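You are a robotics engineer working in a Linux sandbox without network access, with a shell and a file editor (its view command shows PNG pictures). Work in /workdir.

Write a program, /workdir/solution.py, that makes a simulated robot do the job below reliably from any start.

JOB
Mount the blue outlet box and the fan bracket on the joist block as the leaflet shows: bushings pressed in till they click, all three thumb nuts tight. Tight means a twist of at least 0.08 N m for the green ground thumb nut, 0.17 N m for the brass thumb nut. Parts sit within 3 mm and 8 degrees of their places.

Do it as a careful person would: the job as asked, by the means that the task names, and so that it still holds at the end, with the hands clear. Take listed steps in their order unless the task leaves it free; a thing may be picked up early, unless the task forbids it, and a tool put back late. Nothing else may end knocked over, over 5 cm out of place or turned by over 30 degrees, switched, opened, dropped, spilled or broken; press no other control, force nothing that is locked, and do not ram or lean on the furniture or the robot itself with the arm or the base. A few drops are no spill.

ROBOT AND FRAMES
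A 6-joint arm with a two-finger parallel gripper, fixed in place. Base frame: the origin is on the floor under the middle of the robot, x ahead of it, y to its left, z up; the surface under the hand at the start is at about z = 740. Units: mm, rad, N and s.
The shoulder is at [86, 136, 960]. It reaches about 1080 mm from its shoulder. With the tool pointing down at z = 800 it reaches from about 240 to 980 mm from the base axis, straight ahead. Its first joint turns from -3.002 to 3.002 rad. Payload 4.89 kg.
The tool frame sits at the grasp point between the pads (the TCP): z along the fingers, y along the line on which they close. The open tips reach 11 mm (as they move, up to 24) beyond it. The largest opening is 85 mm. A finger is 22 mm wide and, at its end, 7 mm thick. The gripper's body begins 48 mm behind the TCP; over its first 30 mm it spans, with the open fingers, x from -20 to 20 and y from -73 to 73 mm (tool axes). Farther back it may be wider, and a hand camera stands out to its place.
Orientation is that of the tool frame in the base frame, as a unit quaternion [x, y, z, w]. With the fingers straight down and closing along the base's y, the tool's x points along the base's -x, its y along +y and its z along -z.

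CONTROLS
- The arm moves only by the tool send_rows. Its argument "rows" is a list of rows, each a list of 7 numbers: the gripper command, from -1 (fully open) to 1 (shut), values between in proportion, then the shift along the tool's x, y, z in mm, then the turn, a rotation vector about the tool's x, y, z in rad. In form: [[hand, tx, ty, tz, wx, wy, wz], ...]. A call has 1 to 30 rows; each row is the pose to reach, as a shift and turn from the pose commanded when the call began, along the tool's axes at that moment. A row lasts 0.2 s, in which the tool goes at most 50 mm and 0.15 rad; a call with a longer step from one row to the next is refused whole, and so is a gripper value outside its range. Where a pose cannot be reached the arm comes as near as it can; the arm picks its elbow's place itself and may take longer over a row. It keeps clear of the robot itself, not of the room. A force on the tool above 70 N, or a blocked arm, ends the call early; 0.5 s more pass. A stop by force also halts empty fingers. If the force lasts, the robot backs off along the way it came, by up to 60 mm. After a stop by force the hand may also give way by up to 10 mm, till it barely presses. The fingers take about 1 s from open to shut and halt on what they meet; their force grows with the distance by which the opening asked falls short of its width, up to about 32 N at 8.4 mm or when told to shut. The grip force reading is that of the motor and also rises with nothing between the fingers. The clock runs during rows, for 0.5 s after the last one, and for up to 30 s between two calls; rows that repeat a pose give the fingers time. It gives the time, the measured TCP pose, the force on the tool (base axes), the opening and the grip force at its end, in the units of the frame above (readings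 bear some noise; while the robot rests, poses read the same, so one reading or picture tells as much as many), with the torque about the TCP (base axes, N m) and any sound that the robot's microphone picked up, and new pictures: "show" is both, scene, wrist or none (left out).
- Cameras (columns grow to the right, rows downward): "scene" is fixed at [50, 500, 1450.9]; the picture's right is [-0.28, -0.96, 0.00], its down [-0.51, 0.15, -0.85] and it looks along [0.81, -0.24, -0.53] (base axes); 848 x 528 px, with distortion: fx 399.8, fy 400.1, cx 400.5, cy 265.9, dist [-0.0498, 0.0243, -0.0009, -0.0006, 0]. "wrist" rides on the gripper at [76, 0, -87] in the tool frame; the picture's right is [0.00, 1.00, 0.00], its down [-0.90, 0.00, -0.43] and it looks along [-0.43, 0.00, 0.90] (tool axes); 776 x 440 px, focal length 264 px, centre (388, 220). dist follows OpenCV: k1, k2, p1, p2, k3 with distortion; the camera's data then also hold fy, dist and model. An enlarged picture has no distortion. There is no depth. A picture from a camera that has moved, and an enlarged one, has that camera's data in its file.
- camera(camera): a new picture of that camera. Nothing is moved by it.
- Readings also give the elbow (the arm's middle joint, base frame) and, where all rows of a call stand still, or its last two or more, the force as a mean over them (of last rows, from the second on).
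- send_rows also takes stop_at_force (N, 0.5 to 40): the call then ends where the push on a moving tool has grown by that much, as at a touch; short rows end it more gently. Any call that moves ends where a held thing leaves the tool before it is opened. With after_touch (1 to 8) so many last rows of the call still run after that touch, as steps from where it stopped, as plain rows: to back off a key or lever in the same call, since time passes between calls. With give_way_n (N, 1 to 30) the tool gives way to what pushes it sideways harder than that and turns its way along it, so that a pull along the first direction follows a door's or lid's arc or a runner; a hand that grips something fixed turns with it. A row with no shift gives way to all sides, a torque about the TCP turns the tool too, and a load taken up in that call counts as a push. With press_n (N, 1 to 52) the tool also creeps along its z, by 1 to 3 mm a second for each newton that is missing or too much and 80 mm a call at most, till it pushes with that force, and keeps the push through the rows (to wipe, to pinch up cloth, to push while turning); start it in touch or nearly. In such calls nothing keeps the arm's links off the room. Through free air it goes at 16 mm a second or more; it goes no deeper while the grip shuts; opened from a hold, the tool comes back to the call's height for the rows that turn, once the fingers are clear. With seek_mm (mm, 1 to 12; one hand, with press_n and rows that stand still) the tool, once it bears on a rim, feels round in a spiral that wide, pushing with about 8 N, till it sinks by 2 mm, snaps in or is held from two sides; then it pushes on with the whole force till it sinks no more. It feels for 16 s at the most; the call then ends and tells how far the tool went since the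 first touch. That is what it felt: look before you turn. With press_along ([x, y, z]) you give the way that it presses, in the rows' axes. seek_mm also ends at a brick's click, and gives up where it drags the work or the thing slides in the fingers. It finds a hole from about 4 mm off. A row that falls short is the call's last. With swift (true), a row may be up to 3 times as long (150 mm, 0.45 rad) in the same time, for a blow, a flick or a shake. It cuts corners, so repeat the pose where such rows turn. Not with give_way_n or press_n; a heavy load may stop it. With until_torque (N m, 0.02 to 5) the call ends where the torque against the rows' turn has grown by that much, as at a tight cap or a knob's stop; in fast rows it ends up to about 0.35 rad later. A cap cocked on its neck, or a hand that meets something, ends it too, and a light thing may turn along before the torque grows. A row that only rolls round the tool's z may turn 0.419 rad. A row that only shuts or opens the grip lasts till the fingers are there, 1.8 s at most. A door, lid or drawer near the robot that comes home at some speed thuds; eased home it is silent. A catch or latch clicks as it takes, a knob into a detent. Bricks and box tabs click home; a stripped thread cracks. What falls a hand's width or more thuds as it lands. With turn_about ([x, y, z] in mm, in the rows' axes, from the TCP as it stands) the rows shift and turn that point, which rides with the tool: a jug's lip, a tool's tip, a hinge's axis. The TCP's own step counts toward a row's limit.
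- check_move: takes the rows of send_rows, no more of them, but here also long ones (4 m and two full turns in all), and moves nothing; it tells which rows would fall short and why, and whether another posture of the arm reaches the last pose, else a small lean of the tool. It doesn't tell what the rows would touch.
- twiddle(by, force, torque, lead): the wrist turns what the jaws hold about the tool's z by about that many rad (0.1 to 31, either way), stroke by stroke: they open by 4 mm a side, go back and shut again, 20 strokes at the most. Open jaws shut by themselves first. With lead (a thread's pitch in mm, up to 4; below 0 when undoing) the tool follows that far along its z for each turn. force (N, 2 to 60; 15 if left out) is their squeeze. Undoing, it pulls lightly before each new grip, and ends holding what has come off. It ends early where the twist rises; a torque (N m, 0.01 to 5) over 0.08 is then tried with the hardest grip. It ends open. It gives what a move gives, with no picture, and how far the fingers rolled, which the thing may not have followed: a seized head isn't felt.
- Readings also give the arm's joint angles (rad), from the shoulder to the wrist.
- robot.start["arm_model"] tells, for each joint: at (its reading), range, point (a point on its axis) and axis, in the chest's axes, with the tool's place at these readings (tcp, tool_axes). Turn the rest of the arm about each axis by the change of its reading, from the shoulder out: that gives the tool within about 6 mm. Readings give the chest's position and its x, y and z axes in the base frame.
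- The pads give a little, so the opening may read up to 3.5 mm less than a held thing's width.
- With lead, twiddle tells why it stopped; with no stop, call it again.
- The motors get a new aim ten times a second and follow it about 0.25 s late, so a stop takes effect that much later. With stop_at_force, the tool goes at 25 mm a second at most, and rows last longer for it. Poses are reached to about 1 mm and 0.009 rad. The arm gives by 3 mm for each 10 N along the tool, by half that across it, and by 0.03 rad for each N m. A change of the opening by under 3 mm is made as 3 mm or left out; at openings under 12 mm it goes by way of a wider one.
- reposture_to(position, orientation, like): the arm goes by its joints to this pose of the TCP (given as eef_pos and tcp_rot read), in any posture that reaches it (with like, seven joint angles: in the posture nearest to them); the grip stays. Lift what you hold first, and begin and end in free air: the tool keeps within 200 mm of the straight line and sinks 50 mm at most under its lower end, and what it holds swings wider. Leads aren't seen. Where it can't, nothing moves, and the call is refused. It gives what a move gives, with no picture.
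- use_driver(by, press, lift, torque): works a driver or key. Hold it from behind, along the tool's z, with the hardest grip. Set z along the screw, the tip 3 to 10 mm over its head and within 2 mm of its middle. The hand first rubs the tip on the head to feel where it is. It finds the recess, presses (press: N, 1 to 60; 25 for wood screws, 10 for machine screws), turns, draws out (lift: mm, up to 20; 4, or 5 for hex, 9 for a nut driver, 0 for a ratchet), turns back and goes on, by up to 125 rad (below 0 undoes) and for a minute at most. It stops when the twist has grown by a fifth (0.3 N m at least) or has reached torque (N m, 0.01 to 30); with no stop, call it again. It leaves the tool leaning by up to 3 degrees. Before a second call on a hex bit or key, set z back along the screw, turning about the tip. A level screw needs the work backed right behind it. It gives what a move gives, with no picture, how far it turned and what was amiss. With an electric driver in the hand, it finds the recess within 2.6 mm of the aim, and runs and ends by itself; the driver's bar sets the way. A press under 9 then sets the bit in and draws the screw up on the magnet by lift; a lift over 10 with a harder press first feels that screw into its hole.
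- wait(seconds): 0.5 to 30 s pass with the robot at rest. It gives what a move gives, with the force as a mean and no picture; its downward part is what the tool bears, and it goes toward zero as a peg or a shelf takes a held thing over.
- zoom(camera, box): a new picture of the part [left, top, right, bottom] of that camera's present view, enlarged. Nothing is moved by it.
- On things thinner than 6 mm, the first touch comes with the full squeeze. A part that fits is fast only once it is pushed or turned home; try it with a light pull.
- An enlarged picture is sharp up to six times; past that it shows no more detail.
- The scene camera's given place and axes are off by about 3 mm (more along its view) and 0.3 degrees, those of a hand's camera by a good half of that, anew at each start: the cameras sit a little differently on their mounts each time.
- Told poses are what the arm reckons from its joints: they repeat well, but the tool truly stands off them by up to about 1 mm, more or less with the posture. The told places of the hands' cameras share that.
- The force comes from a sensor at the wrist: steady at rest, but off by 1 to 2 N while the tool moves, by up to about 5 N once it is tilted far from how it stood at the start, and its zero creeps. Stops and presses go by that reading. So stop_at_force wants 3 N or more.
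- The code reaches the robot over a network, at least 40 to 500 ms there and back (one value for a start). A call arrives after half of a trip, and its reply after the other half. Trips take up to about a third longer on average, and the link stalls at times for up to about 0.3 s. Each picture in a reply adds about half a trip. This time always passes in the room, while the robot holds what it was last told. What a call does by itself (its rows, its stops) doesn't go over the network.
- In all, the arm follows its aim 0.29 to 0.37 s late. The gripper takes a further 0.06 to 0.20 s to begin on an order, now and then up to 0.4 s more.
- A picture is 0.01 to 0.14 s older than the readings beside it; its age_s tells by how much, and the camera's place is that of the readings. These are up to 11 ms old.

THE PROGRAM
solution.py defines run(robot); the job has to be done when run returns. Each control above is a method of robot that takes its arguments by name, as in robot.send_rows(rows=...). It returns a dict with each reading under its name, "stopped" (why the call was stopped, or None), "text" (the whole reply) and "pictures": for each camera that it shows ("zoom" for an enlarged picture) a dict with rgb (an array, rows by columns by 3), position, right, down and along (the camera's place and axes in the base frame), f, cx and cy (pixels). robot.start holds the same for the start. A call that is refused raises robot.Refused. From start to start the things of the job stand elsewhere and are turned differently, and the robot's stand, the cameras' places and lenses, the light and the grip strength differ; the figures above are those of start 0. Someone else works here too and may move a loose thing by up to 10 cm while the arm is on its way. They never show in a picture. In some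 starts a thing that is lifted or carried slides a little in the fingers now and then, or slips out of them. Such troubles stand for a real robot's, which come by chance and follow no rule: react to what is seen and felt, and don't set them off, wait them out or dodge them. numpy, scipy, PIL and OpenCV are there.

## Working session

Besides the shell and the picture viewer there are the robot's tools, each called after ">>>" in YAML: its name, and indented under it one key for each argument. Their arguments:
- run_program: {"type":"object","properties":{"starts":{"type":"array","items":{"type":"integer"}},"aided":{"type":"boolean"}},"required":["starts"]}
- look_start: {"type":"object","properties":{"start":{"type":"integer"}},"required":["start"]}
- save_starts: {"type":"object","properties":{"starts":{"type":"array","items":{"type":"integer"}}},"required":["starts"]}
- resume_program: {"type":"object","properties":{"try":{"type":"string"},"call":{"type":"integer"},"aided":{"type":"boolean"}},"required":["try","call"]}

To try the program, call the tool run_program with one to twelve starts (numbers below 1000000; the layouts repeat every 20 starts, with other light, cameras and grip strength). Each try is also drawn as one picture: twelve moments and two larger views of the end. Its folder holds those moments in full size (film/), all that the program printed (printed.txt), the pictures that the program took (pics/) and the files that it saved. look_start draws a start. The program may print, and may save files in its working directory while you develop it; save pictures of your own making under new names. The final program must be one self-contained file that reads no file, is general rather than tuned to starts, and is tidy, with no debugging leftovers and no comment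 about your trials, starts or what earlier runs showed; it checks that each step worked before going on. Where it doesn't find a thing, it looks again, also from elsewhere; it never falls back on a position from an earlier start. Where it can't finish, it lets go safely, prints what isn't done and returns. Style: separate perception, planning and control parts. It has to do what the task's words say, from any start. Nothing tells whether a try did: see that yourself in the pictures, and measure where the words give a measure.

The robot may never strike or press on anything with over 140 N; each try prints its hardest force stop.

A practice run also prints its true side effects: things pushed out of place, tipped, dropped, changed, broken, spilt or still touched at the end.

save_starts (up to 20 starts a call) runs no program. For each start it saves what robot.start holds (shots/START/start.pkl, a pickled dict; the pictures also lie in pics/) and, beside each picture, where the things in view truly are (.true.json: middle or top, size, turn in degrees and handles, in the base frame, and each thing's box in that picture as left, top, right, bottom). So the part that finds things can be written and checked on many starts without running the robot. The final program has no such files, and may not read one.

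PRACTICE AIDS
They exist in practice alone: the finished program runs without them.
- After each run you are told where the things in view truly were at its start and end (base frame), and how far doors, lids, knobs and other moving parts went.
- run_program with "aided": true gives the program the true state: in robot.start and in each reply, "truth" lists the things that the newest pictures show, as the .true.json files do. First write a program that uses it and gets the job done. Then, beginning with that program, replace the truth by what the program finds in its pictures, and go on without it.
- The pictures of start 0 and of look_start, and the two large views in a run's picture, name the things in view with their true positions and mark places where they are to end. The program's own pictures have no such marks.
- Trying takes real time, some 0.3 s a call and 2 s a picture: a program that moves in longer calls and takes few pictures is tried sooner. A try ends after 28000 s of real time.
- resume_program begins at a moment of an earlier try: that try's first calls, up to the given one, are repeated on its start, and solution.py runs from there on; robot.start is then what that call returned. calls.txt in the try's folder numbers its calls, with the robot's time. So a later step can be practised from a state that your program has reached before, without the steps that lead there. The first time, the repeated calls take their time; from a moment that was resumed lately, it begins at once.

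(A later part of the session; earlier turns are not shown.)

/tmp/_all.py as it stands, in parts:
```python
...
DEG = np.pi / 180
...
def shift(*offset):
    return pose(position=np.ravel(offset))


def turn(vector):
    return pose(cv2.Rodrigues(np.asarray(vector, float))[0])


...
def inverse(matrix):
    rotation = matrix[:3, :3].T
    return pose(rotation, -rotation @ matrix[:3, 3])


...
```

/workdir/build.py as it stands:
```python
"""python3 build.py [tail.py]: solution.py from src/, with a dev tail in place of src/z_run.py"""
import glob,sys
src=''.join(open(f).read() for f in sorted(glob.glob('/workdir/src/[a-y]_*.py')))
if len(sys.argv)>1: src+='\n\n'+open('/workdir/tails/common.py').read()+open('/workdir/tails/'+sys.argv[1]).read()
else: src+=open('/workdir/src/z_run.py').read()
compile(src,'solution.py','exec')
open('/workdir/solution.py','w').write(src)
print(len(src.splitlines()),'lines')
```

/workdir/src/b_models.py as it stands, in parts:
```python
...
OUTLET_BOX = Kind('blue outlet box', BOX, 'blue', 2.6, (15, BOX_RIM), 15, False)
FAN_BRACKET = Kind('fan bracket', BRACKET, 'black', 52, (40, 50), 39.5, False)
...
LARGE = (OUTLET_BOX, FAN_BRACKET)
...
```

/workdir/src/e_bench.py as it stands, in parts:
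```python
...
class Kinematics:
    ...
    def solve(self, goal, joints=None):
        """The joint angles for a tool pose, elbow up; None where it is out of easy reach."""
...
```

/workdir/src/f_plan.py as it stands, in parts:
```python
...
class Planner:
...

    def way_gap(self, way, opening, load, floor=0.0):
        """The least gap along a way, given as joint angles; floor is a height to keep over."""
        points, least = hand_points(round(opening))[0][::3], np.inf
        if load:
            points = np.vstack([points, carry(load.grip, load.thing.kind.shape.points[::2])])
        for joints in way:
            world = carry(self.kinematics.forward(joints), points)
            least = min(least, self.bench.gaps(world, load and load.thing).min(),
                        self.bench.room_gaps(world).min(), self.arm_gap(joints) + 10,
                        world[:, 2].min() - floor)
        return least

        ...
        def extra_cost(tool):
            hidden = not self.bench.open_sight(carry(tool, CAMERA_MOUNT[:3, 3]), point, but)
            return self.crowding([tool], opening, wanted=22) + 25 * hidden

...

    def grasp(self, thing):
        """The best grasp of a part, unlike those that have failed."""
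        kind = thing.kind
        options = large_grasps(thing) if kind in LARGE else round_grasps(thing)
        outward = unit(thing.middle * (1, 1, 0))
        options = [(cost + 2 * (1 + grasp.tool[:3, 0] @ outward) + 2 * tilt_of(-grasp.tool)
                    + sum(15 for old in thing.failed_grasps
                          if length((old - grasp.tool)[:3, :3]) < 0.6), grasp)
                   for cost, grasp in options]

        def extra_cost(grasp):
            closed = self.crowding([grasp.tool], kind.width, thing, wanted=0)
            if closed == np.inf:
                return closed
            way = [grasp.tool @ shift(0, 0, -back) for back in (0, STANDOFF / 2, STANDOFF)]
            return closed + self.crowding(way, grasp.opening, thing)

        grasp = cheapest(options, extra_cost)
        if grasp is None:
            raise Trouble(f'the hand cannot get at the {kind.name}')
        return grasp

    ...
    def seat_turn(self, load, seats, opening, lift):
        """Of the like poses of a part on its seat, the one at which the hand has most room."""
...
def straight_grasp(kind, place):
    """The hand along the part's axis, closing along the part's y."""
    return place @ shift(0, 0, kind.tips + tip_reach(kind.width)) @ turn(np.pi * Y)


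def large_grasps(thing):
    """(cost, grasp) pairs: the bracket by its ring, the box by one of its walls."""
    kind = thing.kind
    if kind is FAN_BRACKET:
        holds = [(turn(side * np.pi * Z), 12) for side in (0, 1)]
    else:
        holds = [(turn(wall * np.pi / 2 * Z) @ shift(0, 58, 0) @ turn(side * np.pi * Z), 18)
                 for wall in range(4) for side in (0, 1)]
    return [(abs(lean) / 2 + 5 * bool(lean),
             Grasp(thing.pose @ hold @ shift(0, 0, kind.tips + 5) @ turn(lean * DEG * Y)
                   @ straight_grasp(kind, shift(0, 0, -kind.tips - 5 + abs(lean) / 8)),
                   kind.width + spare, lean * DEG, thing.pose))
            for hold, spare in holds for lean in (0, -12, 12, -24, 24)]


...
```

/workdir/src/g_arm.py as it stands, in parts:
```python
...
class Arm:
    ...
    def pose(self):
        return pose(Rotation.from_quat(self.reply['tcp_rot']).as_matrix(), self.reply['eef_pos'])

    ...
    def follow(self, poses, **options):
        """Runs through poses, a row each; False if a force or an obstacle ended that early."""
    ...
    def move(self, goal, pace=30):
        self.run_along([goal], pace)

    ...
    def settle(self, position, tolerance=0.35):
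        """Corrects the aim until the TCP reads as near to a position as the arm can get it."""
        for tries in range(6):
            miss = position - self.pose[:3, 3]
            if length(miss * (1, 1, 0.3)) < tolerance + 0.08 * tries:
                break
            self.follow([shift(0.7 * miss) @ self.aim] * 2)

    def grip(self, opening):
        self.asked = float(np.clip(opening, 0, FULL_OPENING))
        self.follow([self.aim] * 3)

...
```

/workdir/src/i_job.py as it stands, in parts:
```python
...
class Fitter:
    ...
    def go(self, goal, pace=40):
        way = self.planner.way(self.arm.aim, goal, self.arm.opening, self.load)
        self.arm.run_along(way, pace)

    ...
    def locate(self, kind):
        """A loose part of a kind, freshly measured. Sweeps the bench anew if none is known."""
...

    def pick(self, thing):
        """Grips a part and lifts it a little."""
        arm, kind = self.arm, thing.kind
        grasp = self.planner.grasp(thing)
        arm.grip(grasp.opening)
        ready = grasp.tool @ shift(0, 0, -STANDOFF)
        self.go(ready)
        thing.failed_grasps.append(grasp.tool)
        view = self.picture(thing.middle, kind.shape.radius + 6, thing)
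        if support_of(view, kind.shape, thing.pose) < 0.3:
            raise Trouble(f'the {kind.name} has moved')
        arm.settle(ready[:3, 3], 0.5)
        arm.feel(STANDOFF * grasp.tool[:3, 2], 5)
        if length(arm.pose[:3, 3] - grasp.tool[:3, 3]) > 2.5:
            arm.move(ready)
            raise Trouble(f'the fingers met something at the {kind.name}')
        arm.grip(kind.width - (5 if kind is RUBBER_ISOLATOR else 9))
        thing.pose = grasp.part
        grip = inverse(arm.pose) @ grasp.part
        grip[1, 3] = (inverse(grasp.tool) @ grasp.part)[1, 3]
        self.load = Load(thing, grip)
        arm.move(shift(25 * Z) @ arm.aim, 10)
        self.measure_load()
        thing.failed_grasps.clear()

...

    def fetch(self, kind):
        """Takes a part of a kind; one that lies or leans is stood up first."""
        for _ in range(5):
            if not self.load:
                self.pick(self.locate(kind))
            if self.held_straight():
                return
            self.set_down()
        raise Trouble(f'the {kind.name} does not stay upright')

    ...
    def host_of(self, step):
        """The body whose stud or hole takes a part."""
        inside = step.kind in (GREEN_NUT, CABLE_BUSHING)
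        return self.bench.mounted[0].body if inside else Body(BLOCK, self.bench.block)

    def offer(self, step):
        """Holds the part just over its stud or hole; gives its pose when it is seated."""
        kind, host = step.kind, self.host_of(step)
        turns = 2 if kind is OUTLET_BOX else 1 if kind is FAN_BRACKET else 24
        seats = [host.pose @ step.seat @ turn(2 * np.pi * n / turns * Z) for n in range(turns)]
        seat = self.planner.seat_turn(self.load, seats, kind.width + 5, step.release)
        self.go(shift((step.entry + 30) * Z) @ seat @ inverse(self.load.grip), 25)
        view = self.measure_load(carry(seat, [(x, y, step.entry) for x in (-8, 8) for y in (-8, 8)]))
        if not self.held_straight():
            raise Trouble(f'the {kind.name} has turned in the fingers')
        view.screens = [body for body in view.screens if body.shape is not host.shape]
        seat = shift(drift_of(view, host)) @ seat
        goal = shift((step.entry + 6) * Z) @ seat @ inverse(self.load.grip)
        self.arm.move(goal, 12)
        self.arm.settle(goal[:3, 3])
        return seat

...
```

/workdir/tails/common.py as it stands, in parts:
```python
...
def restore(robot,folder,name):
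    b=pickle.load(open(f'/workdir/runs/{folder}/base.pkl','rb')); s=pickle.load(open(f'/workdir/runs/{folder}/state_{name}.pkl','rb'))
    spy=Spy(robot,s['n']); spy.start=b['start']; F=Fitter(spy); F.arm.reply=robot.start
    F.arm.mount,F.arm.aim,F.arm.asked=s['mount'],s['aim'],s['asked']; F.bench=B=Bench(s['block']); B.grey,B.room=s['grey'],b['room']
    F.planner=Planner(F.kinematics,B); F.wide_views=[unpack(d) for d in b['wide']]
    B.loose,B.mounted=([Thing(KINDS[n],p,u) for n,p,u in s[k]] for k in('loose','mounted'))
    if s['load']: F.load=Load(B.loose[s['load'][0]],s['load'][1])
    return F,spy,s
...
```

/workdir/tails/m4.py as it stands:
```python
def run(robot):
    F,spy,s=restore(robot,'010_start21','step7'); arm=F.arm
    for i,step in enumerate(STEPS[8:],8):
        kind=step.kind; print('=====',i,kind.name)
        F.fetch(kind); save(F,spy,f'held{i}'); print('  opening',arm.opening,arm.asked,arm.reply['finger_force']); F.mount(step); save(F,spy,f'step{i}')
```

```bash
cd /workdir; 
python3 - <<'E'
p='src/f_plan.py'; s=open(p).read()
s=s.replace('''    def grasp(self, thing):
        """The best grasp of a part, unlike those that have failed."""''','''    def grasp(self, thing, seats):
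        """The best grasp of a part that is to go to one of the seats, unlike those that failed."""''')
s=s.replace('''        def extra_cost(grasp):
            closed =''','''        def extra_cost(grasp):
            hold = inverse(grasp.part) @ grasp.tool
            if kind in LARGE and not any(self.turns_freely(seat @ hold) for seat in seats):
                return np.inf
            closed =''')
s=s.replace('''    def way_gap(self''','''    def turns_freely(self, tool):
        """Whether the hand reaches a pose and can turn a little either way there."""
        joints = self.kinematics.solve(tool)
        return joints is not None and abs(joints[5]) < self.kinematics.range[5, 1] - 0.25

    def way_gap(self''')
s=s.replace("holds = [(turn(side * np.pi * Z), 12) for side in (0, 1)]","holds = [(turn((side + spin) * DEG * Z), 12, abs(spin) / 10)\n                 for side in (0, 180) for spin in (0, -30, 30)]")
s=s.replace("@ turn(side * np.pi * Z), 18)","@ turn(side * np.pi * Z), 18, 0)")
s=s.replace("return [(abs(lean) / 2 + 5 * bool(lean),","return [(cost + abs(lean) / 2 + 5 * bool(lean),")
s=s.replace("for hold, spare in holds","for hold, spare, cost in holds")
open(p,'w').write(s)
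p='src/i_job.py'; s=open(p).read()
s=s.replace("def pick(self, thing):","def pick(self, thing, seats):").replace("self.planner.grasp(thing)","self.planner.grasp(thing, seats)")
s=s.replace('''    def fetch(self, kind):
        """Takes a part of a kind; one that lies or leans is stood up first."""
''','''    def fetch(self, step):
        """Takes the part for a step; one that lies or leans is stood up first."""
        kind = step.kind
''').replace("self.pick(self.locate(kind))","self.pick(self.locate(kind), self.seats_of(step))")
s=s.replace('''        turns = 2 if kind is OUTLET_BOX else 1 if kind is FAN_BRACKET else 24
        seats = [host.pose @ step.seat @ turn(2 * np.pi * n / turns * Z) for n in range(turns)]
        seat = self.planner.seat_turn(self.load, seats, kind.width + 5, step.release)''','''        seat = self.planner.seat_turn(self.load, self.seats_of(step), kind.width + 6, step.release)''')
s=s.replace('''    def offer(self, step):''','''    def seats_of(self, step):
        """The like poses that a part may have when it is mounted."""
        turns = 2 if step.kind is OUTLET_BOX else 1 if step.kind is FAN_BRACKET else 24
        seat = self.host_of(step).pose @ step.seat
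        return [seat @ turn(2 * np.pi * n / turns * Z) for n in range(turns)]

    def offer(self, step):''')
open(p,'w').write(s)
E
sed -i "s/F.fetch(kind)/F.fetch(step)/; s/arm=F.arm$/arm=F.arm; F.bench.loose.append(Thing(FAN_BRACKET,shift(718.6,-540,746.1)@turn(154*DEG*Z)))/" tails/m4.py; python3 build.py m4.py
```

```text
1924 lines
```

>>> resume_program:
  try: "runs/010_start21"
  call: 343

```text
start 21: the program ran to its end; ended at 1560 s after 127 calls; force stops 0; side effects: none; picture: runs/012_start21/film.png
truly, at the start (base frame, mm): blue outlet box middle [618.0, -28.0, 768.0], turned -90.0 degrees; steel spacer middle [379.0, -321.0, 758.0], turned 108.0 degrees; rubber isolator middle [682.0, -324.0, 753.0], turned 90.0 degrees; wide washer middle [578.0, -470.0, 759.0], turned -90.0 degrees; steel spacer middle [745.0, 32.0, 758.0], turned 130.0 degrees; rubber isolator middle [646.0, -155.0, 753.0], turned 169.0 degrees; wide washer middle [518.0, -470.0, 759.0], turned -90.0 degrees; ball seat bracket middle [721.0, -540.0, 771.0], turned 154.0 degrees; green ground thumb nut middle [481.0, -22.0, 756.0], turned 121.0 degrees; cable bushing middle [455.0, 171.0, 749.0], turned 130.0 degrees; brass thumb nut middle [578.0, -535.0, 756.0], turned 90.0 degrees; cable bushing middle [551.0, 85.0, 758.0], turned -162.0 degrees; brass thumb nut middle [518.0, -535.0, 756.0], turned 90.0 degrees; joist block middle [548.0, -240.0, 803.0], turned -90.0 degrees; grey kit board middle [573.0, -240.0, 751.0], turned -90.0 degrees
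truly, at the end (base frame, mm): blue outlet box middle [548.0, -241.0, 814.0], turned -90.0 degrees; wide washer middle [507.0, -197.0, 847.0], turned -64.0 degrees; steel spacer middle [506.0, -198.0, 816.0], turned 122.0 degrees; wide washer middle [591.0, -282.0, 847.0], turned -71.0 degrees; ball seat bracket middle [548.0, -240.0, 868.0], turned -45.0 degrees; green ground thumb nut middle [548.0, -241.0, 810.0], turned 106.0 degrees; cable bushing middle [520.0, -268.0, 801.0], turned 82.0 degrees; brass thumb nut middle [591.0, -282.0, 855.0], turned 83.0 degrees; cable bushing middle [576.0, -213.0, 801.0], turned 173.0 degrees; brass thumb nut middle [507.0, -198.0, 855.0], turned 108.0 degrees; joist block middle [549.0, -240.0, 803.0], turned -90.0 degrees; grey kit board middle [573.0, -240.0, 751.0], turned -90.0 degrees; outlet box leaflet middle [820.0, -241.0, 873.0], turned -92.0 degrees
7] T [-0.01, -0.03, -0.03] o 35.6 0.0 mean force: [-0.16, 0.07, -0.68] | fingers rolled: 14.992 | strokes: 6
   [432] twiddle {'by': 15, 'force': 15, 'torque': 0.25, 'lead': 1.0} 0 p [591.0, -281.9, 882.0] F [-1.1, -0.1, -1.2] T [0.01, -0.16, -0.04] o 36.0 0.0 mean force: [-0.92, -0.03, -1.06] | fingers rolled: 14.992 | strokes: 6
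   [433] twiddle {'by': 15, 'force': 15, 'torque': 0.25, 'lead': 1.0} 0 p [591.1, -282.2, 880.8] F [-1.5, 0.0, -0.8] T [0.0, -0.22, -0.03] o 35.3 0.1 mean force: [-1.36, 0.13, -0.69] | fingers rolled: 7.714 | strokes: 5 | stopped: the twist at the wrist rose to the torque asked for
  check [27, 28] [0.2  0.12 0.49] T0.7 Y-1.7 sup 0.67 in block [ 42.89 -41.51  53.49]
## saved step11 at call 440, pics 28, t=1352.1
===== 12 brass thumb nut
  inspect [29, 30] brass thumb nut [ 517.6 -535.   756.6] [ 517.58 -535.    749.1 ] T0.0 Y-0.0 sure 0.78 hover 0.6 guesses [0, 0]
  held 31 [-0.7   0.01 31.58] was [-0.37 -0.   31.6 ] rot [-0.05 -0.05 -0.  ] sup 0.60 free [-0.64 -0.1  31.47] [-0.46 -0.1  -0.02] open 22.9
## saved held12 at call 452, pics 32, t=1376.7
  opening 22.9 14.8 30.9
  held 32 [-0.69 -0.   31.47] was [-0.7   0.01 31.58] rot [-0.01 -0.04 -0.  ] sup 0.56 free [-0.07 -0.   30.73] [-0.01  0.54  0.  ] open 22.9
  drift 33 [0.12 0.38 0.  ] sup 0.78
  height 14.37 lateral [ 0.46 -0.33]
   [460] send_rows {'stop_at_force': 6} 11 p [505.5, -198.0, 885.8] F [-1.4, 0.1, -0.4] T [0.0, -0.17, -0.02] o 22.9 30.6 stopped in row 8: the force on the tool changed by as much as was asked; the commanded pose now lies on the row's line, as far along as the tool got
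  height 6.67 lateral [ 0.16 -0.33]
   [461] twiddle {'by': 15, 'force': 15, 'torque': 0.25, 'lead': 1.0} 0 p [506.4, -198.5, 884.1] F [-1.0, 0.0, -0.8] T [0.0, -0.16, -0.04] o 34.7 0.1 mean force: [-0.9, 0.08, -0.86] | fingers rolled: 14.992 | strokes: 6
   [462] twiddle {'by': 15, 'force': 15, 'torque': 0.25, 'lead': 1.0} 0 p [506.9, -197.9, 882.8] F [-1.3, -0.1, -0.9] T [0.01, -0.19, -0.04] o 35.3 0.0 mean force: [-1.34, 0.05, -0.95] | fingers rolled: 14.992 | strokes: 6
   [463] twiddle {'by': 15, 'force': 15, 'torque': 0.25, 'lead': 1.0} 0 p [506.8, -198.6, 881.9] F [-1.2, 0.5, -1.0] T [-0.08, -0.17, -0.05] o 35.3 0.1 mean force: [-1.2, 0.54, -0.94] | fingers rolled: 7.697 | strokes: 5 | stopped: the twist at the wrist rose to the torque asked for
  check [34, 35] [0.42 0.03 0.32] T0.5 Y0.1 sup 0.62 in block [-41.46  42.3   53.32]
## saved step12 at call 470, pics 35, t=1560.3
```

```bash
cd /workdir; cut -c1-260 runs/012_start21/printed.txt | head -48; ls runs/012_start21/film; tail -3 runs/012_start21/calls.txt
```

```text
===== 8 fan bracket
  inspect [1, 2] fan bracket [ 721.2 -540.2  770.6] [ 718.8  -540.14  745.75] T5.5 Y154.2 sure 0.56 hover -0.5 guesses [6, 6]
  held 3 [ 0.42 -0.04 62.51] was [ 0.04  0.   61.98] rot [-0.68 -0.12  0.7 ] sup 0.79 free [ 0.42 -0.03 62.53] [-0.69 -0.12  0.71] open 52.0
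## saved held8 at call 356, pics 4, t=1020.3
  opening 52.0 43.0 27.6
  held 4 [ 0.52  0.03 62.44] was [ 0.42 -0.04 62.51] rot [-0.13 -0.02  0.04] sup 0.80 free [ 0.52  0.03 62.44] [-0.13 -0.02  0.05] open 52.0
  drift 5 [ 0.37  0.14 -0.  ] sup 0.82
  height 19.73 lateral [-0.36 -0.07]
  height 0.23 lateral [0.24 0.15]
  check [6, 7] [-0.02 -0.04 -0.17] T0.1 Y0.1 sup 0.71 in block [ 0.33  0.13 47.83]
## saved step8 at call 368, pics 7, t=1051.7
===== 9 wide washer
  inspect [8, 9] wide washer [ 517.7 -470.1  758.9] [ 517.66 -470.08  757.89] T0.0 Y0.0 sure 0.87 hover 0.4 guesses [0, 0]
  held 10 [-0.06  0.   22.94] was [-0.08 -0.   22.91] rot [ 0.04  0.07 -0.  ] sup 0.78 free [-0.12  0.01 23.03] [ 0.17  0.04 -0.  ] open 21.6
## saved held9 at call 380, pics 11, t=1077.9
  opening 21.6 13.0 31.2
  held 11 [-0.1   0.01 22.99] was [-0.06  0.   22.94] rot [-0.01  0.07  0.  ] sup 0.74 free [-0.29  0.01 23.27] [-0.01 -0.14  0.  ] open 21.6
  drift 12 [ 0.75  0.4  -0.  ] sup 0.84
  height 17.22 lateral [ 0.38 -0.07]
  height 3.42 lateral [ 0.68 -0.07]
  check [13, 14] [0.15 0.2  0.27] T0.5 Y0.0 sup 0.82 in block [ 42.99 -41.5   51.27]
## saved step9 at call 390, pics 14, t=1097.3
===== 10 wide washer
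  inspect [15, 16] wide washer [ 577.8 -470.2  758.5] [ 577.82 -470.19  757.53] T0.0 Y-0.0 sure 0.86 hover 0.0 guesses [0, 0]
  held 17 [ 0.04  0.01 23.1 ] was [ 0.27  0.   23.17] rot [ 0.01 -0.11 -0.  ] sup 0.82 free [ 0.17  0.01 22.91] [ 0.06 -0.01  0.  ] open 22.0
## saved held10 at call 401, pics 18, t=1120.8
  opening 22.0 13.0 31.6
  held 18 [ 0.05 -0.01 23.07] was [ 0.04  0.01 23.1 ] rot [-0.02 -0.03  0.  ] sup 0.74 free [ 0.22 -0.01 22.82] [-0.1  0.2 -0. ] open 22.0
  drift 19 [ 0.66  0.1  -0.  ] sup 0.75
  height 16.57 lateral [0.52 0.29]
  height 4.37 lateral [0.22 0.29]
  check [20, 21] [-0.16  0.23  0.16] T0.3 Y-0.0 sup 0.88 in block [-41.43  42.37  51.16]
## saved step10 at call 415, pics 21, t=1147.8
===== 11 brass thumb nut
  inspect [22, 23] brass thumb nut [ 577.8 -535.1  756. ] [ 577.76 -535.12  748.51] T0.0 Y0.1 sure 0.74 hover -0.0 guesses [0, 0]
  held 24 [ 0.1   0.05 32.39] was [ 0.38  0.   32.49] rot [ 0.03 -0.11  0.  ] sup 0.54 free [ 0.44  0.13 31.87] [ 0.5  -0.21  2.84] open 23.6
## saved held11 at call 426, pics 25, t=1173.6
  opening 23.6 14.8 31.2
  held 25 [ 0.12  0.06 32.28] was [ 0.1   0.05 32.39] rot [ 0.03 -0.12  0.  ] sup 0.56 free [ 0.32  0.13 31.91] [ 0.41 -0.42  4.11] open 23.6
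  drift 26 [0.66 0.49 0.  ] sup 0.84
  height 15.03 lateral [ 0.   -0.15]
   [430] send_rows {'stop_at_force': 6} 12 p [590.7, -282.2, 886.0] F [-0.9, -0.1, -0.7] T [0.0, -0.16, -0.01] o 23.6 31.2 stopped in row 8: the force on the tool changed by as much as was asked; the commanded pose now lies on the row's line, as far along as t
  height 6.33 lateral [ 0.3  -0.45]
   [431] twiddle {'by': 15, 'force': 15, 'torque': 0.25, 'lead': 1.0} 0 p [590.5, -282.0, 884.7] F [-0.1, 0.0, -0.7] T [-0.01, -0.03, -0.03] o 35.6 0.0 mean force: [-0.16, 0.07, -0.68] | fingers rolled: 14.992 | strokes: 6
   [432] twiddle {'by': 15, 'force': 15, 'torque': 0.25, 'lead': 1.0} 0 p [591.0, -281.9, 882.0] F [-1.1, -0.1, -1.2] T [0.01, -0.16, -0.04] o 36.0 0.0 mean force: [-0.92, -0.03, -1.06] | fingers rolled: 14.992 | strokes: 6
   [433] twiddle {'by': 15, 'force': 15, 'torque': 0.25, 'lead': 1.0} 0 p [591.1, -282.2, 880.8] F [-1.5, 0.0, -0.8] T [0.0, -0.22, -0.03] o 35.3 0.1 mean force: [-1.36, 0.13, -0.69] | fingers rolled: 7.714 | strokes: 5 | stopped: the twist at the wrist rose t
  check [27, 28] [0.2  0.12 0.49] T0.7 Y-1.7 sup 0.67 in block [ 42.89 -41.51  53.49]
## saved step11 at call 440, pics 28, t=1352.1
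00_982s.png
01_1037s.png
02_1037s.png
03_1094s.png
04_1154s.png
05_1236s.png
06_1236s.png
07_1342s.png
08_1444s.png
09_1550s.png
10_1550s.png
11_1560s.png
468 1556.6 s zoom
469 1560.3 s send_rows
470 1560.4 s zoom
```

View /workdir/runs/012_start21/film.png

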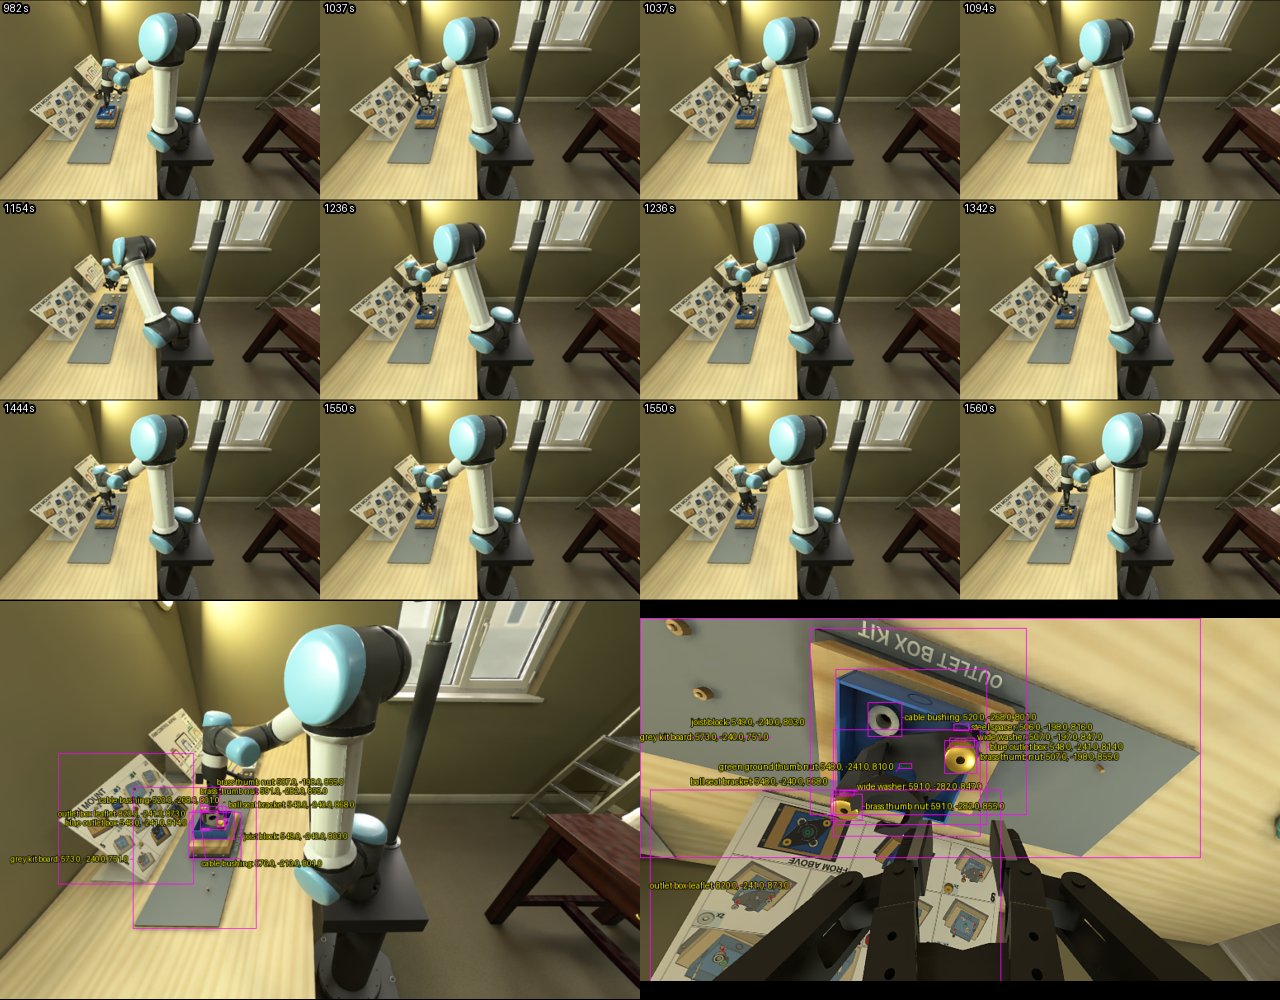

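```bash
cd /workdir; cat > tails/tq.py <<'E'
def run(robot):
    F,spy,s=restore(robot,FOLDER,NAME); arm=F.arm
    thing=F.bench.mounted[-1]; kind=thing.kind
    F.bench.mounted.pop(); F.bench.loose.append(thing)
    g=straight_grasp(kind,shift(thing.pose[:3,3])@turn(HEAD*DEG*Z)); arm.grip(kind.width+8); F.go(g@shift(0,0,-30)); arm.move(g,8); arm.settle(g[:3,3]); 
    arm.grip(0); arm.follow([arm.aim]*4); t0=arm.reply['torque'][2]; j0=arm.reply['joint angles'][-1]; print('zero',t0,arm.reply['force'],arm.opening,arm.reply['finger_force'])
    for sign,n,st in ((1,10,0.02),(1,14,0.06),(-1,30,0.06)):
        for i in range(n):
            arm.follow([arm.aim@turn(sign*st*Z)]*3); r=arm.reply; print(f"{r['joint angles'][-1]-j0:.3f} {r['torque'][2]-t0:.2f}",arm.sounds.strip(),end=' | '); arm.sounds=''
        print()
    arm.grip(kind.width+8); arm.move(g@shift(0,0,-60))
E
(echo "FOLDER,NAME,HEAD='012_start21','step12',-20"; cat tails/tq.py) > tails/tq1.py; python3 build.py tq1.py
```

```text
1931 lines
```

>>> resume_program:
  try: "runs/012_start21"
  call: 470

```text
start 21: the program ran to its end; ended at 1646 s after 62 calls; force stops 0; side effects: none; picture: runs/013_start21/film.png
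truly, at the start (base frame, mm): blue outlet box middle [618.0, -28.0, 768.0], turned -90.0 degrees; steel spacer middle [379.0, -321.0, 758.0], turned 108.0 degrees; rubber isolator middle [682.0, -324.0, 753.0], turned 90.0 degrees; wide washer middle [578.0, -470.0, 759.0], turned -90.0 degrees; steel spacer middle [745.0, 32.0, 758.0], turned 130.0 degrees; rubber isolator middle [646.0, -155.0, 753.0], turned 169.0 degrees; wide washer middle [518.0, -470.0, 759.0], turned -90.0 degrees; ball seat bracket middle [721.0, -540.0, 771.0], turned 154.0 degrees; green ground thumb nut middle [481.0, -22.0, 756.0], turned 121.0 degrees; cable bushing middle [455.0, 171.0, 749.0], turned 130.0 degrees; brass thumb nut middle [578.0, -535.0, 756.0], turned 90.0 degrees; cable bushing middle [551.0, 85.0, 758.0], turned -162.0 degrees; brass thumb nut middle [518.0, -535.0, 756.0], turned 90.0 degrees; joist block middle [548.0, -240.0, 803.0], turned -90.0 degrees; grey kit board middle [573.0, -240.0, 751.0], turned -90.0 degrees
truly, at the end (base frame, mm): blue outlet box middle [548.0, -241.0, 814.0], turned -90.0 degrees; wide washer middle [507.0, -197.0, 847.0], turned -64.0 degrees; steel spacer middle [506.0, -198.0, 816.0], turned 122.0 degrees; ball seat bracket middle [548.0, -240.0, 868.0], turned -45.0 degrees; green ground thumb nut middle [548.0, -241.0, 810.0], turned 106.0 degrees; cable bushing middle [520.0, -268.0, 801.0], turned 82.0 degrees; brass thumb nut middle [591.0, -282.0, 855.0], turned 83.0 degrees; cable bushing middle [576.0, -213.0, 801.0], turned 173.0 degrees; brass thumb nut middle [507.0, -198.0, 856.0], turned -159.0 degrees; joist block middle [549.0, -240.0, 803.0], turned -90.0 degrees; grey kit board middle [573.0, -240.0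, 751.0], turned -90.0 degrees; outlet box leaflet middle [820.0, -241.0, 873.0], turned -92.0 degrees
zero -0.08 [-1.3, -0.3, -1.0] 23.9 32.2
0.014 0.19  | 0.039 0.13  | 0.053 0.16  | 0.077 0.16  | 0.093 0.14  | 0.119 0.09  | 0.135 0.10  | 0.159 0.05  | 0.178 0.05  | 0.197 -0.01  | 
0.258 0.18  | 0.307 0.26  | 0.368 0.41  | 0.431 0.31  | 0.491 0.32  | 0.550 0.28  | 0.615 0.22  | 0.674 0.18  | 0.735 0.14  | 0.798 0.07  | 0.861 0.00  | 0.913 0.21  | 0.971 0.32  | 1.035 0.33  | 
0.985 0.03  | 0.927 -0.12  | 0.873 -0.23  | 0.810 -0.26  | 0.754 -0.20  | 0.688 -0.09  | 0.627 -0.18  | 0.567 -0.10  | 0.505 -0.07  | 0.444 -0.03  | 0.384 -0.03  | 0.325 -0.02  | 0.262 0.00  | 0.199 0.00  | 0.143 0.00  | 0.082 0.00  | 0.016 0.01  | -0.038 0.01  | -0.103 0.01  | -0.157 0.03  | -0.221 0.02  | -0.283 0.01  | -0.338 0.00  | -0.396 0.01  | -0.462 0.01  | -0.520 0.02  | -0.579 0.01  | -0.644 0.02  | -0.698 0.01  | -0.759 0.03  |
```

```bash
cd /workdir; (echo "FOLDER,NAME,HEAD='009_start21','green',-20"; cat tails/tq.py) > tails/tq1.py; python3 build.py tq1.py
```

```text
1931 lines
```

>>> resume_program:
  try: "runs/009_start21"
  call: 166

```text
start 21: the program ran to its end; ended at 697 s after 62 calls; force stops 0; side effects: none; picture: runs/014_start21/film.png
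truly, at the start (base frame, mm): blue outlet box middle [618.0, -28.0, 768.0], turned -90.0 degrees; steel spacer middle [379.0, -321.0, 758.0], turned 108.0 degrees; rubber isolator middle [682.0, -324.0, 753.0], turned 90.0 degrees; wide washer middle [578.0, -470.0, 759.0], turned -90.0 degrees; steel spacer middle [745.0, 32.0, 758.0], turned 130.0 degrees; rubber isolator middle [646.0, -155.0, 753.0], turned 169.0 degrees; wide washer middle [518.0, -470.0, 759.0], turned -90.0 degrees; ball seat bracket middle [721.0, -540.0, 771.0], turned 154.0 degrees; green ground thumb nut middle [481.0, -22.0, 756.0], turned 121.0 degrees; cable bushing middle [455.0, 171.0, 749.0], turned 130.0 degrees; brass thumb nut middle [578.0, -535.0, 756.0], turned 90.0 degrees; cable bushing middle [551.0, 85.0, 758.0], turned -162.0 degrees; brass thumb nut middle [518.0, -535.0, 756.0], turned 90.0 degrees; joist block middle [548.0, -240.0, 803.0], turned -90.0 degrees; grey kit board middle [573.0, -240.0, 751.0], turned -90.0 degrees
truly, at the end (base frame, mm): blue outlet box middle [549.0, -240.0, 814.0], turned -89.0 degrees; steel spacer middle [379.0, -321.0, 758.0], turned 108.0 degrees; rubber isolator middle [682.0, -324.0, 753.0], turned 90.0 degrees; wide washer middle [578.0, -470.0, 759.0], turned -90.0 degrees; steel spacer middle [745.0, 32.0, 758.0], turned 130.0 degrees; rubber isolator middle [646.0, -155.0, 753.0], turned 170.0 degrees; wide washer middle [518.0, -470.0, 759.0], turned -90.0 degrees; ball seat bracket middle [722.0, -540.0, 771.0], turned 154.0 degrees; green ground thumb nut middle [549.0, -240.0, 810.0], turned -156.0 degrees; cable bushing middle [455.0, 171.0, 749.0], turned 130.0 degrees; brass thumb nut middle [578.0, -535.0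, 756.0], turned 90.0 degrees; cable bushing middle [551.0, 85.0, 758.0], turned -162.0 degrees; brass thumb nut middle [518.0, -535.0, 756.0], turned 90.0 degrees; joist block middle [549.0, -240.0, 803.0], turned -90.0 degrees; grey kit board middle [573.0, -240.0, 751.0], turned -90.0 degrees; outlet box leaflet middle [820.0, -241.0, 873.0], turned -92.0 degrees
zero 0.0 [-0.4, -0.4, -0.6] 19.6 32.2
0.017 0.00  | 0.033 0.03  | 0.063 0.01  | 0.077 0.10  | 0.091 0.09  | 0.115 0.11  | 0.134 0.09  | 0.152 0.08  | 0.174 0.05  | 0.194 0.05  | 
0.255 0.01  | 0.318 0.08  | 0.372 0.20  | 0.428 0.28  | 0.490 0.25  | 0.558 0.03  | 0.614 0.17  | 0.677 0.13  | 0.738 0.09  | 0.798 0.05  | 0.859 0.03  | 0.920 0.02  | 0.970 0.13  | 1.040 0.02  | 
0.977 -0.04  | 0.925 -0.13  | 0.862 -0.15  | 0.803 -0.15  | 0.742 -0.12  | 0.681 -0.10  | 0.621 -0.08  | 0.560 -0.06  | 0.501 -0.05  | 0.438 -0.03  | 0.380 -0.02  | 0.319 -0.02  | 0.257 -0.02  | 0.197 -0.01  | 0.136 -0.01  | 0.077 -0.02  | 0.019 -0.02  | -0.044 -0.03  | -0.098 -0.03  | -0.161 -0.04  | -0.223 -0.03  | -0.281 -0.02  | -0.340 -0.02  | -0.400 -0.03  | -0.464 -0.03  | -0.518 -0.03  | -0.581 -0.03  | -0.642 -0.03  | -0.705 -0.02  | -0.763 -0.03  |
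```

```bash
cd /workdir; sed -i 's/for sign,n,st in .*/for sign,n,st in ((-1,26,0.025),(1,40,0.025)):/' tails/tq.py; (echo "FOLDER,NAME,HEAD='009_start21','green',-20"; cat tails/tq.py) > tails/tq1.py; python3 build.py tq1.py
```

```text
1931 lines
```

>>> resume_program:
  try: "runs/009_start21"
  call: 166

```text
start 21: the program ran to its end; ended at 709 s after 73 calls; force stops 0; side effects: none; picture: runs/015_start21/film.png
truly, at the start (base frame, mm): blue outlet box middle [618.0, -28.0, 768.0], turned -90.0 degrees; steel spacer middle [379.0, -321.0, 758.0], turned 108.0 degrees; rubber isolator middle [682.0, -324.0, 753.0], turned 90.0 degrees; wide washer middle [578.0, -470.0, 759.0], turned -90.0 degrees; steel spacer middle [745.0, 32.0, 758.0], turned 130.0 degrees; rubber isolator middle [646.0, -155.0, 753.0], turned 169.0 degrees; wide washer middle [518.0, -470.0, 759.0], turned -90.0 degrees; ball seat bracket middle [721.0, -540.0, 771.0], turned 154.0 degrees; green ground thumb nut middle [481.0, -22.0, 756.0], turned 121.0 degrees; cable bushing middle [455.0, 171.0, 749.0], turned 130.0 degrees; brass thumb nut middle [578.0, -535.0, 756.0], turned 90.0 degrees; cable bushing middle [551.0, 85.0, 758.0], turned -162.0 degrees; brass thumb nut middle [518.0, -535.0, 756.0], turned 90.0 degrees; joist block middle [548.0, -240.0, 803.0], turned -90.0 degrees; grey kit board middle [573.0, -240.0, 751.0], turned -90.0 degrees
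truly, at the end (base frame, mm): blue outlet box middle [548.0, -240.0, 814.0], turned -92.0 degrees; steel spacer middle [379.0, -321.0, 758.0], turned 108.0 degrees; rubber isolator middle [682.0, -324.0, 753.0], turned 90.0 degrees; wide washer middle [578.0, -470.0, 759.0], turned -90.0 degrees; steel spacer middle [745.0, 32.0, 758.0], turned 130.0 degrees; rubber isolator middle [646.0, -155.0, 753.0], turned 169.0 degrees; wide washer middle [518.0, -470.0, 759.0], turned -90.0 degrees; ball seat bracket middle [722.0, -540.0, 771.0], turned 154.0 degrees; green ground thumb nut middle [548.0, -240.0, 810.0], turned 104.0 degrees; cable bushing middle [455.0, 171.0, 749.0], turned 130.0 degrees; brass thumb nut middle [578.0, -535.0, 756.0], turned 90.0 degrees; cable bushing middle [551.0, 85.0, 758.0], turned -162.0 degrees; brass thumb nut middle [518.0, -535.0, 756.0], turned 90.0 degrees; joist block middle [549.0, -240.0, 803.0], turned -90.0 degrees; grey kit board middle [573.0, -240.0, 751.0], turned -90.0 degrees; outlet box leaflet middle [820.0, -241.0, 873.0], turned -92.0 degrees
zero 0.0 [-0.6, -0.3, -0.5] 19.6 32.4
-0.022 -0.14  | -0.045 -0.16  | -0.071 -0.16  | -0.094 -0.13  | -0.122 -0.15  | -0.145 -0.15  | -0.169 -0.14  | -0.197 -0.13  | -0.220 -0.11  | -0.248 -0.10  | -0.272 -0.10  | -0.296 -0.10  | -0.321 -0.09  | -0.345 -0.06  | -0.370 -0.07  | -0.398 -0.05  | -0.424 -0.05  | -0.448 -0.05  | -0.475 -0.04  | -0.501 -0.02  | -0.529 -0.01  | -0.551 -0.02  | -0.577 -0.04  | -0.597 -0.01  | -0.625 0.00  | -0.651 -0.02  | 
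-0.625 0.01  | -0.600 0.02  | -0.574 0.01  | -0.548 0.00  | -0.525 0.01  | -0.499 0.01  | -0.480 0.01  | -0.452 0.01  | -0.427 0.02  | -0.401 0.02  | -0.377 0.03  | -0.352 0.04  | -0.326 0.05  | -0.302 0.06  | -0.277 0.07  | -0.253 0.08  | -0.230 0.08  | -0.206 0.09  | -0.183 0.11  | -0.157 0.11  | -0.129 0.11  | -0.106 0.11  | -0.084 0.13  | -0.056 0.13  | -0.033 0.13  | -0.007 0.12  | 0.016 0.12  | 0.040 0.16  | 0.067 0.15  | 0.096 0.12  | 0.121 0.10  | 0.143 0.08  | 0.173 0.08  | 0.197 0.06  | 0.222 0.03  | 0.248 0.02  | 0.276 0.01  | 0.295 0.05  | 0.320 0.08  | 0.342 0.14  |
```

```bash
cd /workdir; (echo "FOLDER,NAME,HEAD='012_start21','step12',-20"; cat tails/tq.py) > tails/tq1.py; python3 build.py tq1.py
```

```text
1931 lines
```

>>> resume_program:
  try: "runs/012_start21"
  call: 470

```text
start 21: the program ran to its end; ended at 1662 s after 73 calls; force stops 0; side effects: none; picture: runs/016_start21/film.png
truly, at the start (base frame, mm): blue outlet box middle [618.0, -28.0, 768.0], turned -90.0 degrees; steel spacer middle [379.0, -321.0, 758.0], turned 108.0 degrees; rubber isolator middle [682.0, -324.0, 753.0], turned 90.0 degrees; wide washer middle [578.0, -470.0, 759.0], turned -90.0 degrees; steel spacer middle [745.0, 32.0, 758.0], turned 130.0 degrees; rubber isolator middle [646.0, -155.0, 753.0], turned 169.0 degrees; wide washer middle [518.0, -470.0, 759.0], turned -90.0 degrees; ball seat bracket middle [721.0, -540.0, 771.0], turned 154.0 degrees; green ground thumb nut middle [481.0, -22.0, 756.0], turned 121.0 degrees; cable bushing middle [455.0, 171.0, 749.0], turned 130.0 degrees; brass thumb nut middle [578.0, -535.0, 756.0], turned 90.0 degrees; cable bushing middle [551.0, 85.0, 758.0], turned -162.0 degrees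; brass thumb nut middle [518.0, -535.0, 756.0], turned 90.0 degrees; joist block middle [548.0, -240.0, 803.0], turned -90.0 degrees; grey kit board middle [573.0, -240.0, 751.0], turned -90.0 degrees
truly, at the end (base frame, mm): blue outlet box middle [548.0, -240.0, 814.0], turned -90.0 degrees; wide washer middle [507.0, -197.0, 847.0], turned -64.0 degrees; steel spacer middle [506.0, -198.0, 816.0], turned 122.0 degrees; ball seat bracket middle [548.0, -240.0, 868.0], turned -45.0 degrees; green ground thumb nut middle [548.0, -240.0, 810.0], turned 106.0 degrees; cable bushing middle [520.0, -268.0, 801.0], turned 82.0 degrees; brass thumb nut middle [591.0, -282.0, 855.0], turned 83.0 degrees; cable bushing middle [576.0, -213.0, 801.0], turned 173.0 degrees; brass thumb nut middle [507.0, -198.0, 855.0], turned 107.0 degrees; joist block middle [549.0, -240.0, 803.0], turned -90.0 degrees; grey kit board middle [573.0, -240.0, 751.0], turned -90.0 degrees; outlet box leaflet middle [820.0, -241.0, 873.0], turned -92.0 degrees
zero 0.0 [-1.8, 0.1, -0.7] 23.9 31.4
-0.021 -0.18  | -0.047 -0.10  | -0.072 -0.14  | -0.096 -0.16  | -0.122 -0.18  | -0.149 -0.16  | -0.173 -0.01  | -0.199 -0.05  | -0.225 -0.09  | -0.250 -0.07  | -0.271 -0.05  | -0.304 0.02  | -0.328 -0.07  | -0.348 -0.13  | -0.372 -0.21  | -0.393 -0.23  | -0.416 -0.27  | -0.447 -0.28  | -0.472 -0.28  | -0.499 -0.29  | -0.520 -0.24  | -0.550 -0.25  | -0.571 -0.23  | -0.601 -0.26  | -0.622 -0.24  | -0.651 -0.22  | 
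-0.630 0.03  | -0.608 0.10  | -0.585 0.12  | -0.566 0.19  | -0.534 0.15  | -0.515 0.21  | -0.484 0.18  | -0.465 0.23  | -0.435 0.26  | -0.410 0.21  | -0.388 0.19  | -0.362 0.28  | -0.341 0.34  | -0.314 0.35  | -0.288 0.25  | -0.264 0.30  | -0.236 0.24  | -0.218 0.20  | -0.187 0.21  | -0.157 0.21  | -0.138 0.21  | -0.109 0.17  | -0.086 0.16  | -0.054 0.03  | -0.033 0.12  | -0.013 0.10  | 0.014 0.14  | 0.040 0.11  | 0.063 0.06  | 0.092 0.06  | 0.117 0.04  | 0.143 0.04  | 0.167 -0.02  | 0.193 -0.01  | 0.218 -0.06  | 0.244 -0.05  | 0.268 0.04  | 0.291 0.10  | 0.312 0.17  | 0.335 0.21  |
```

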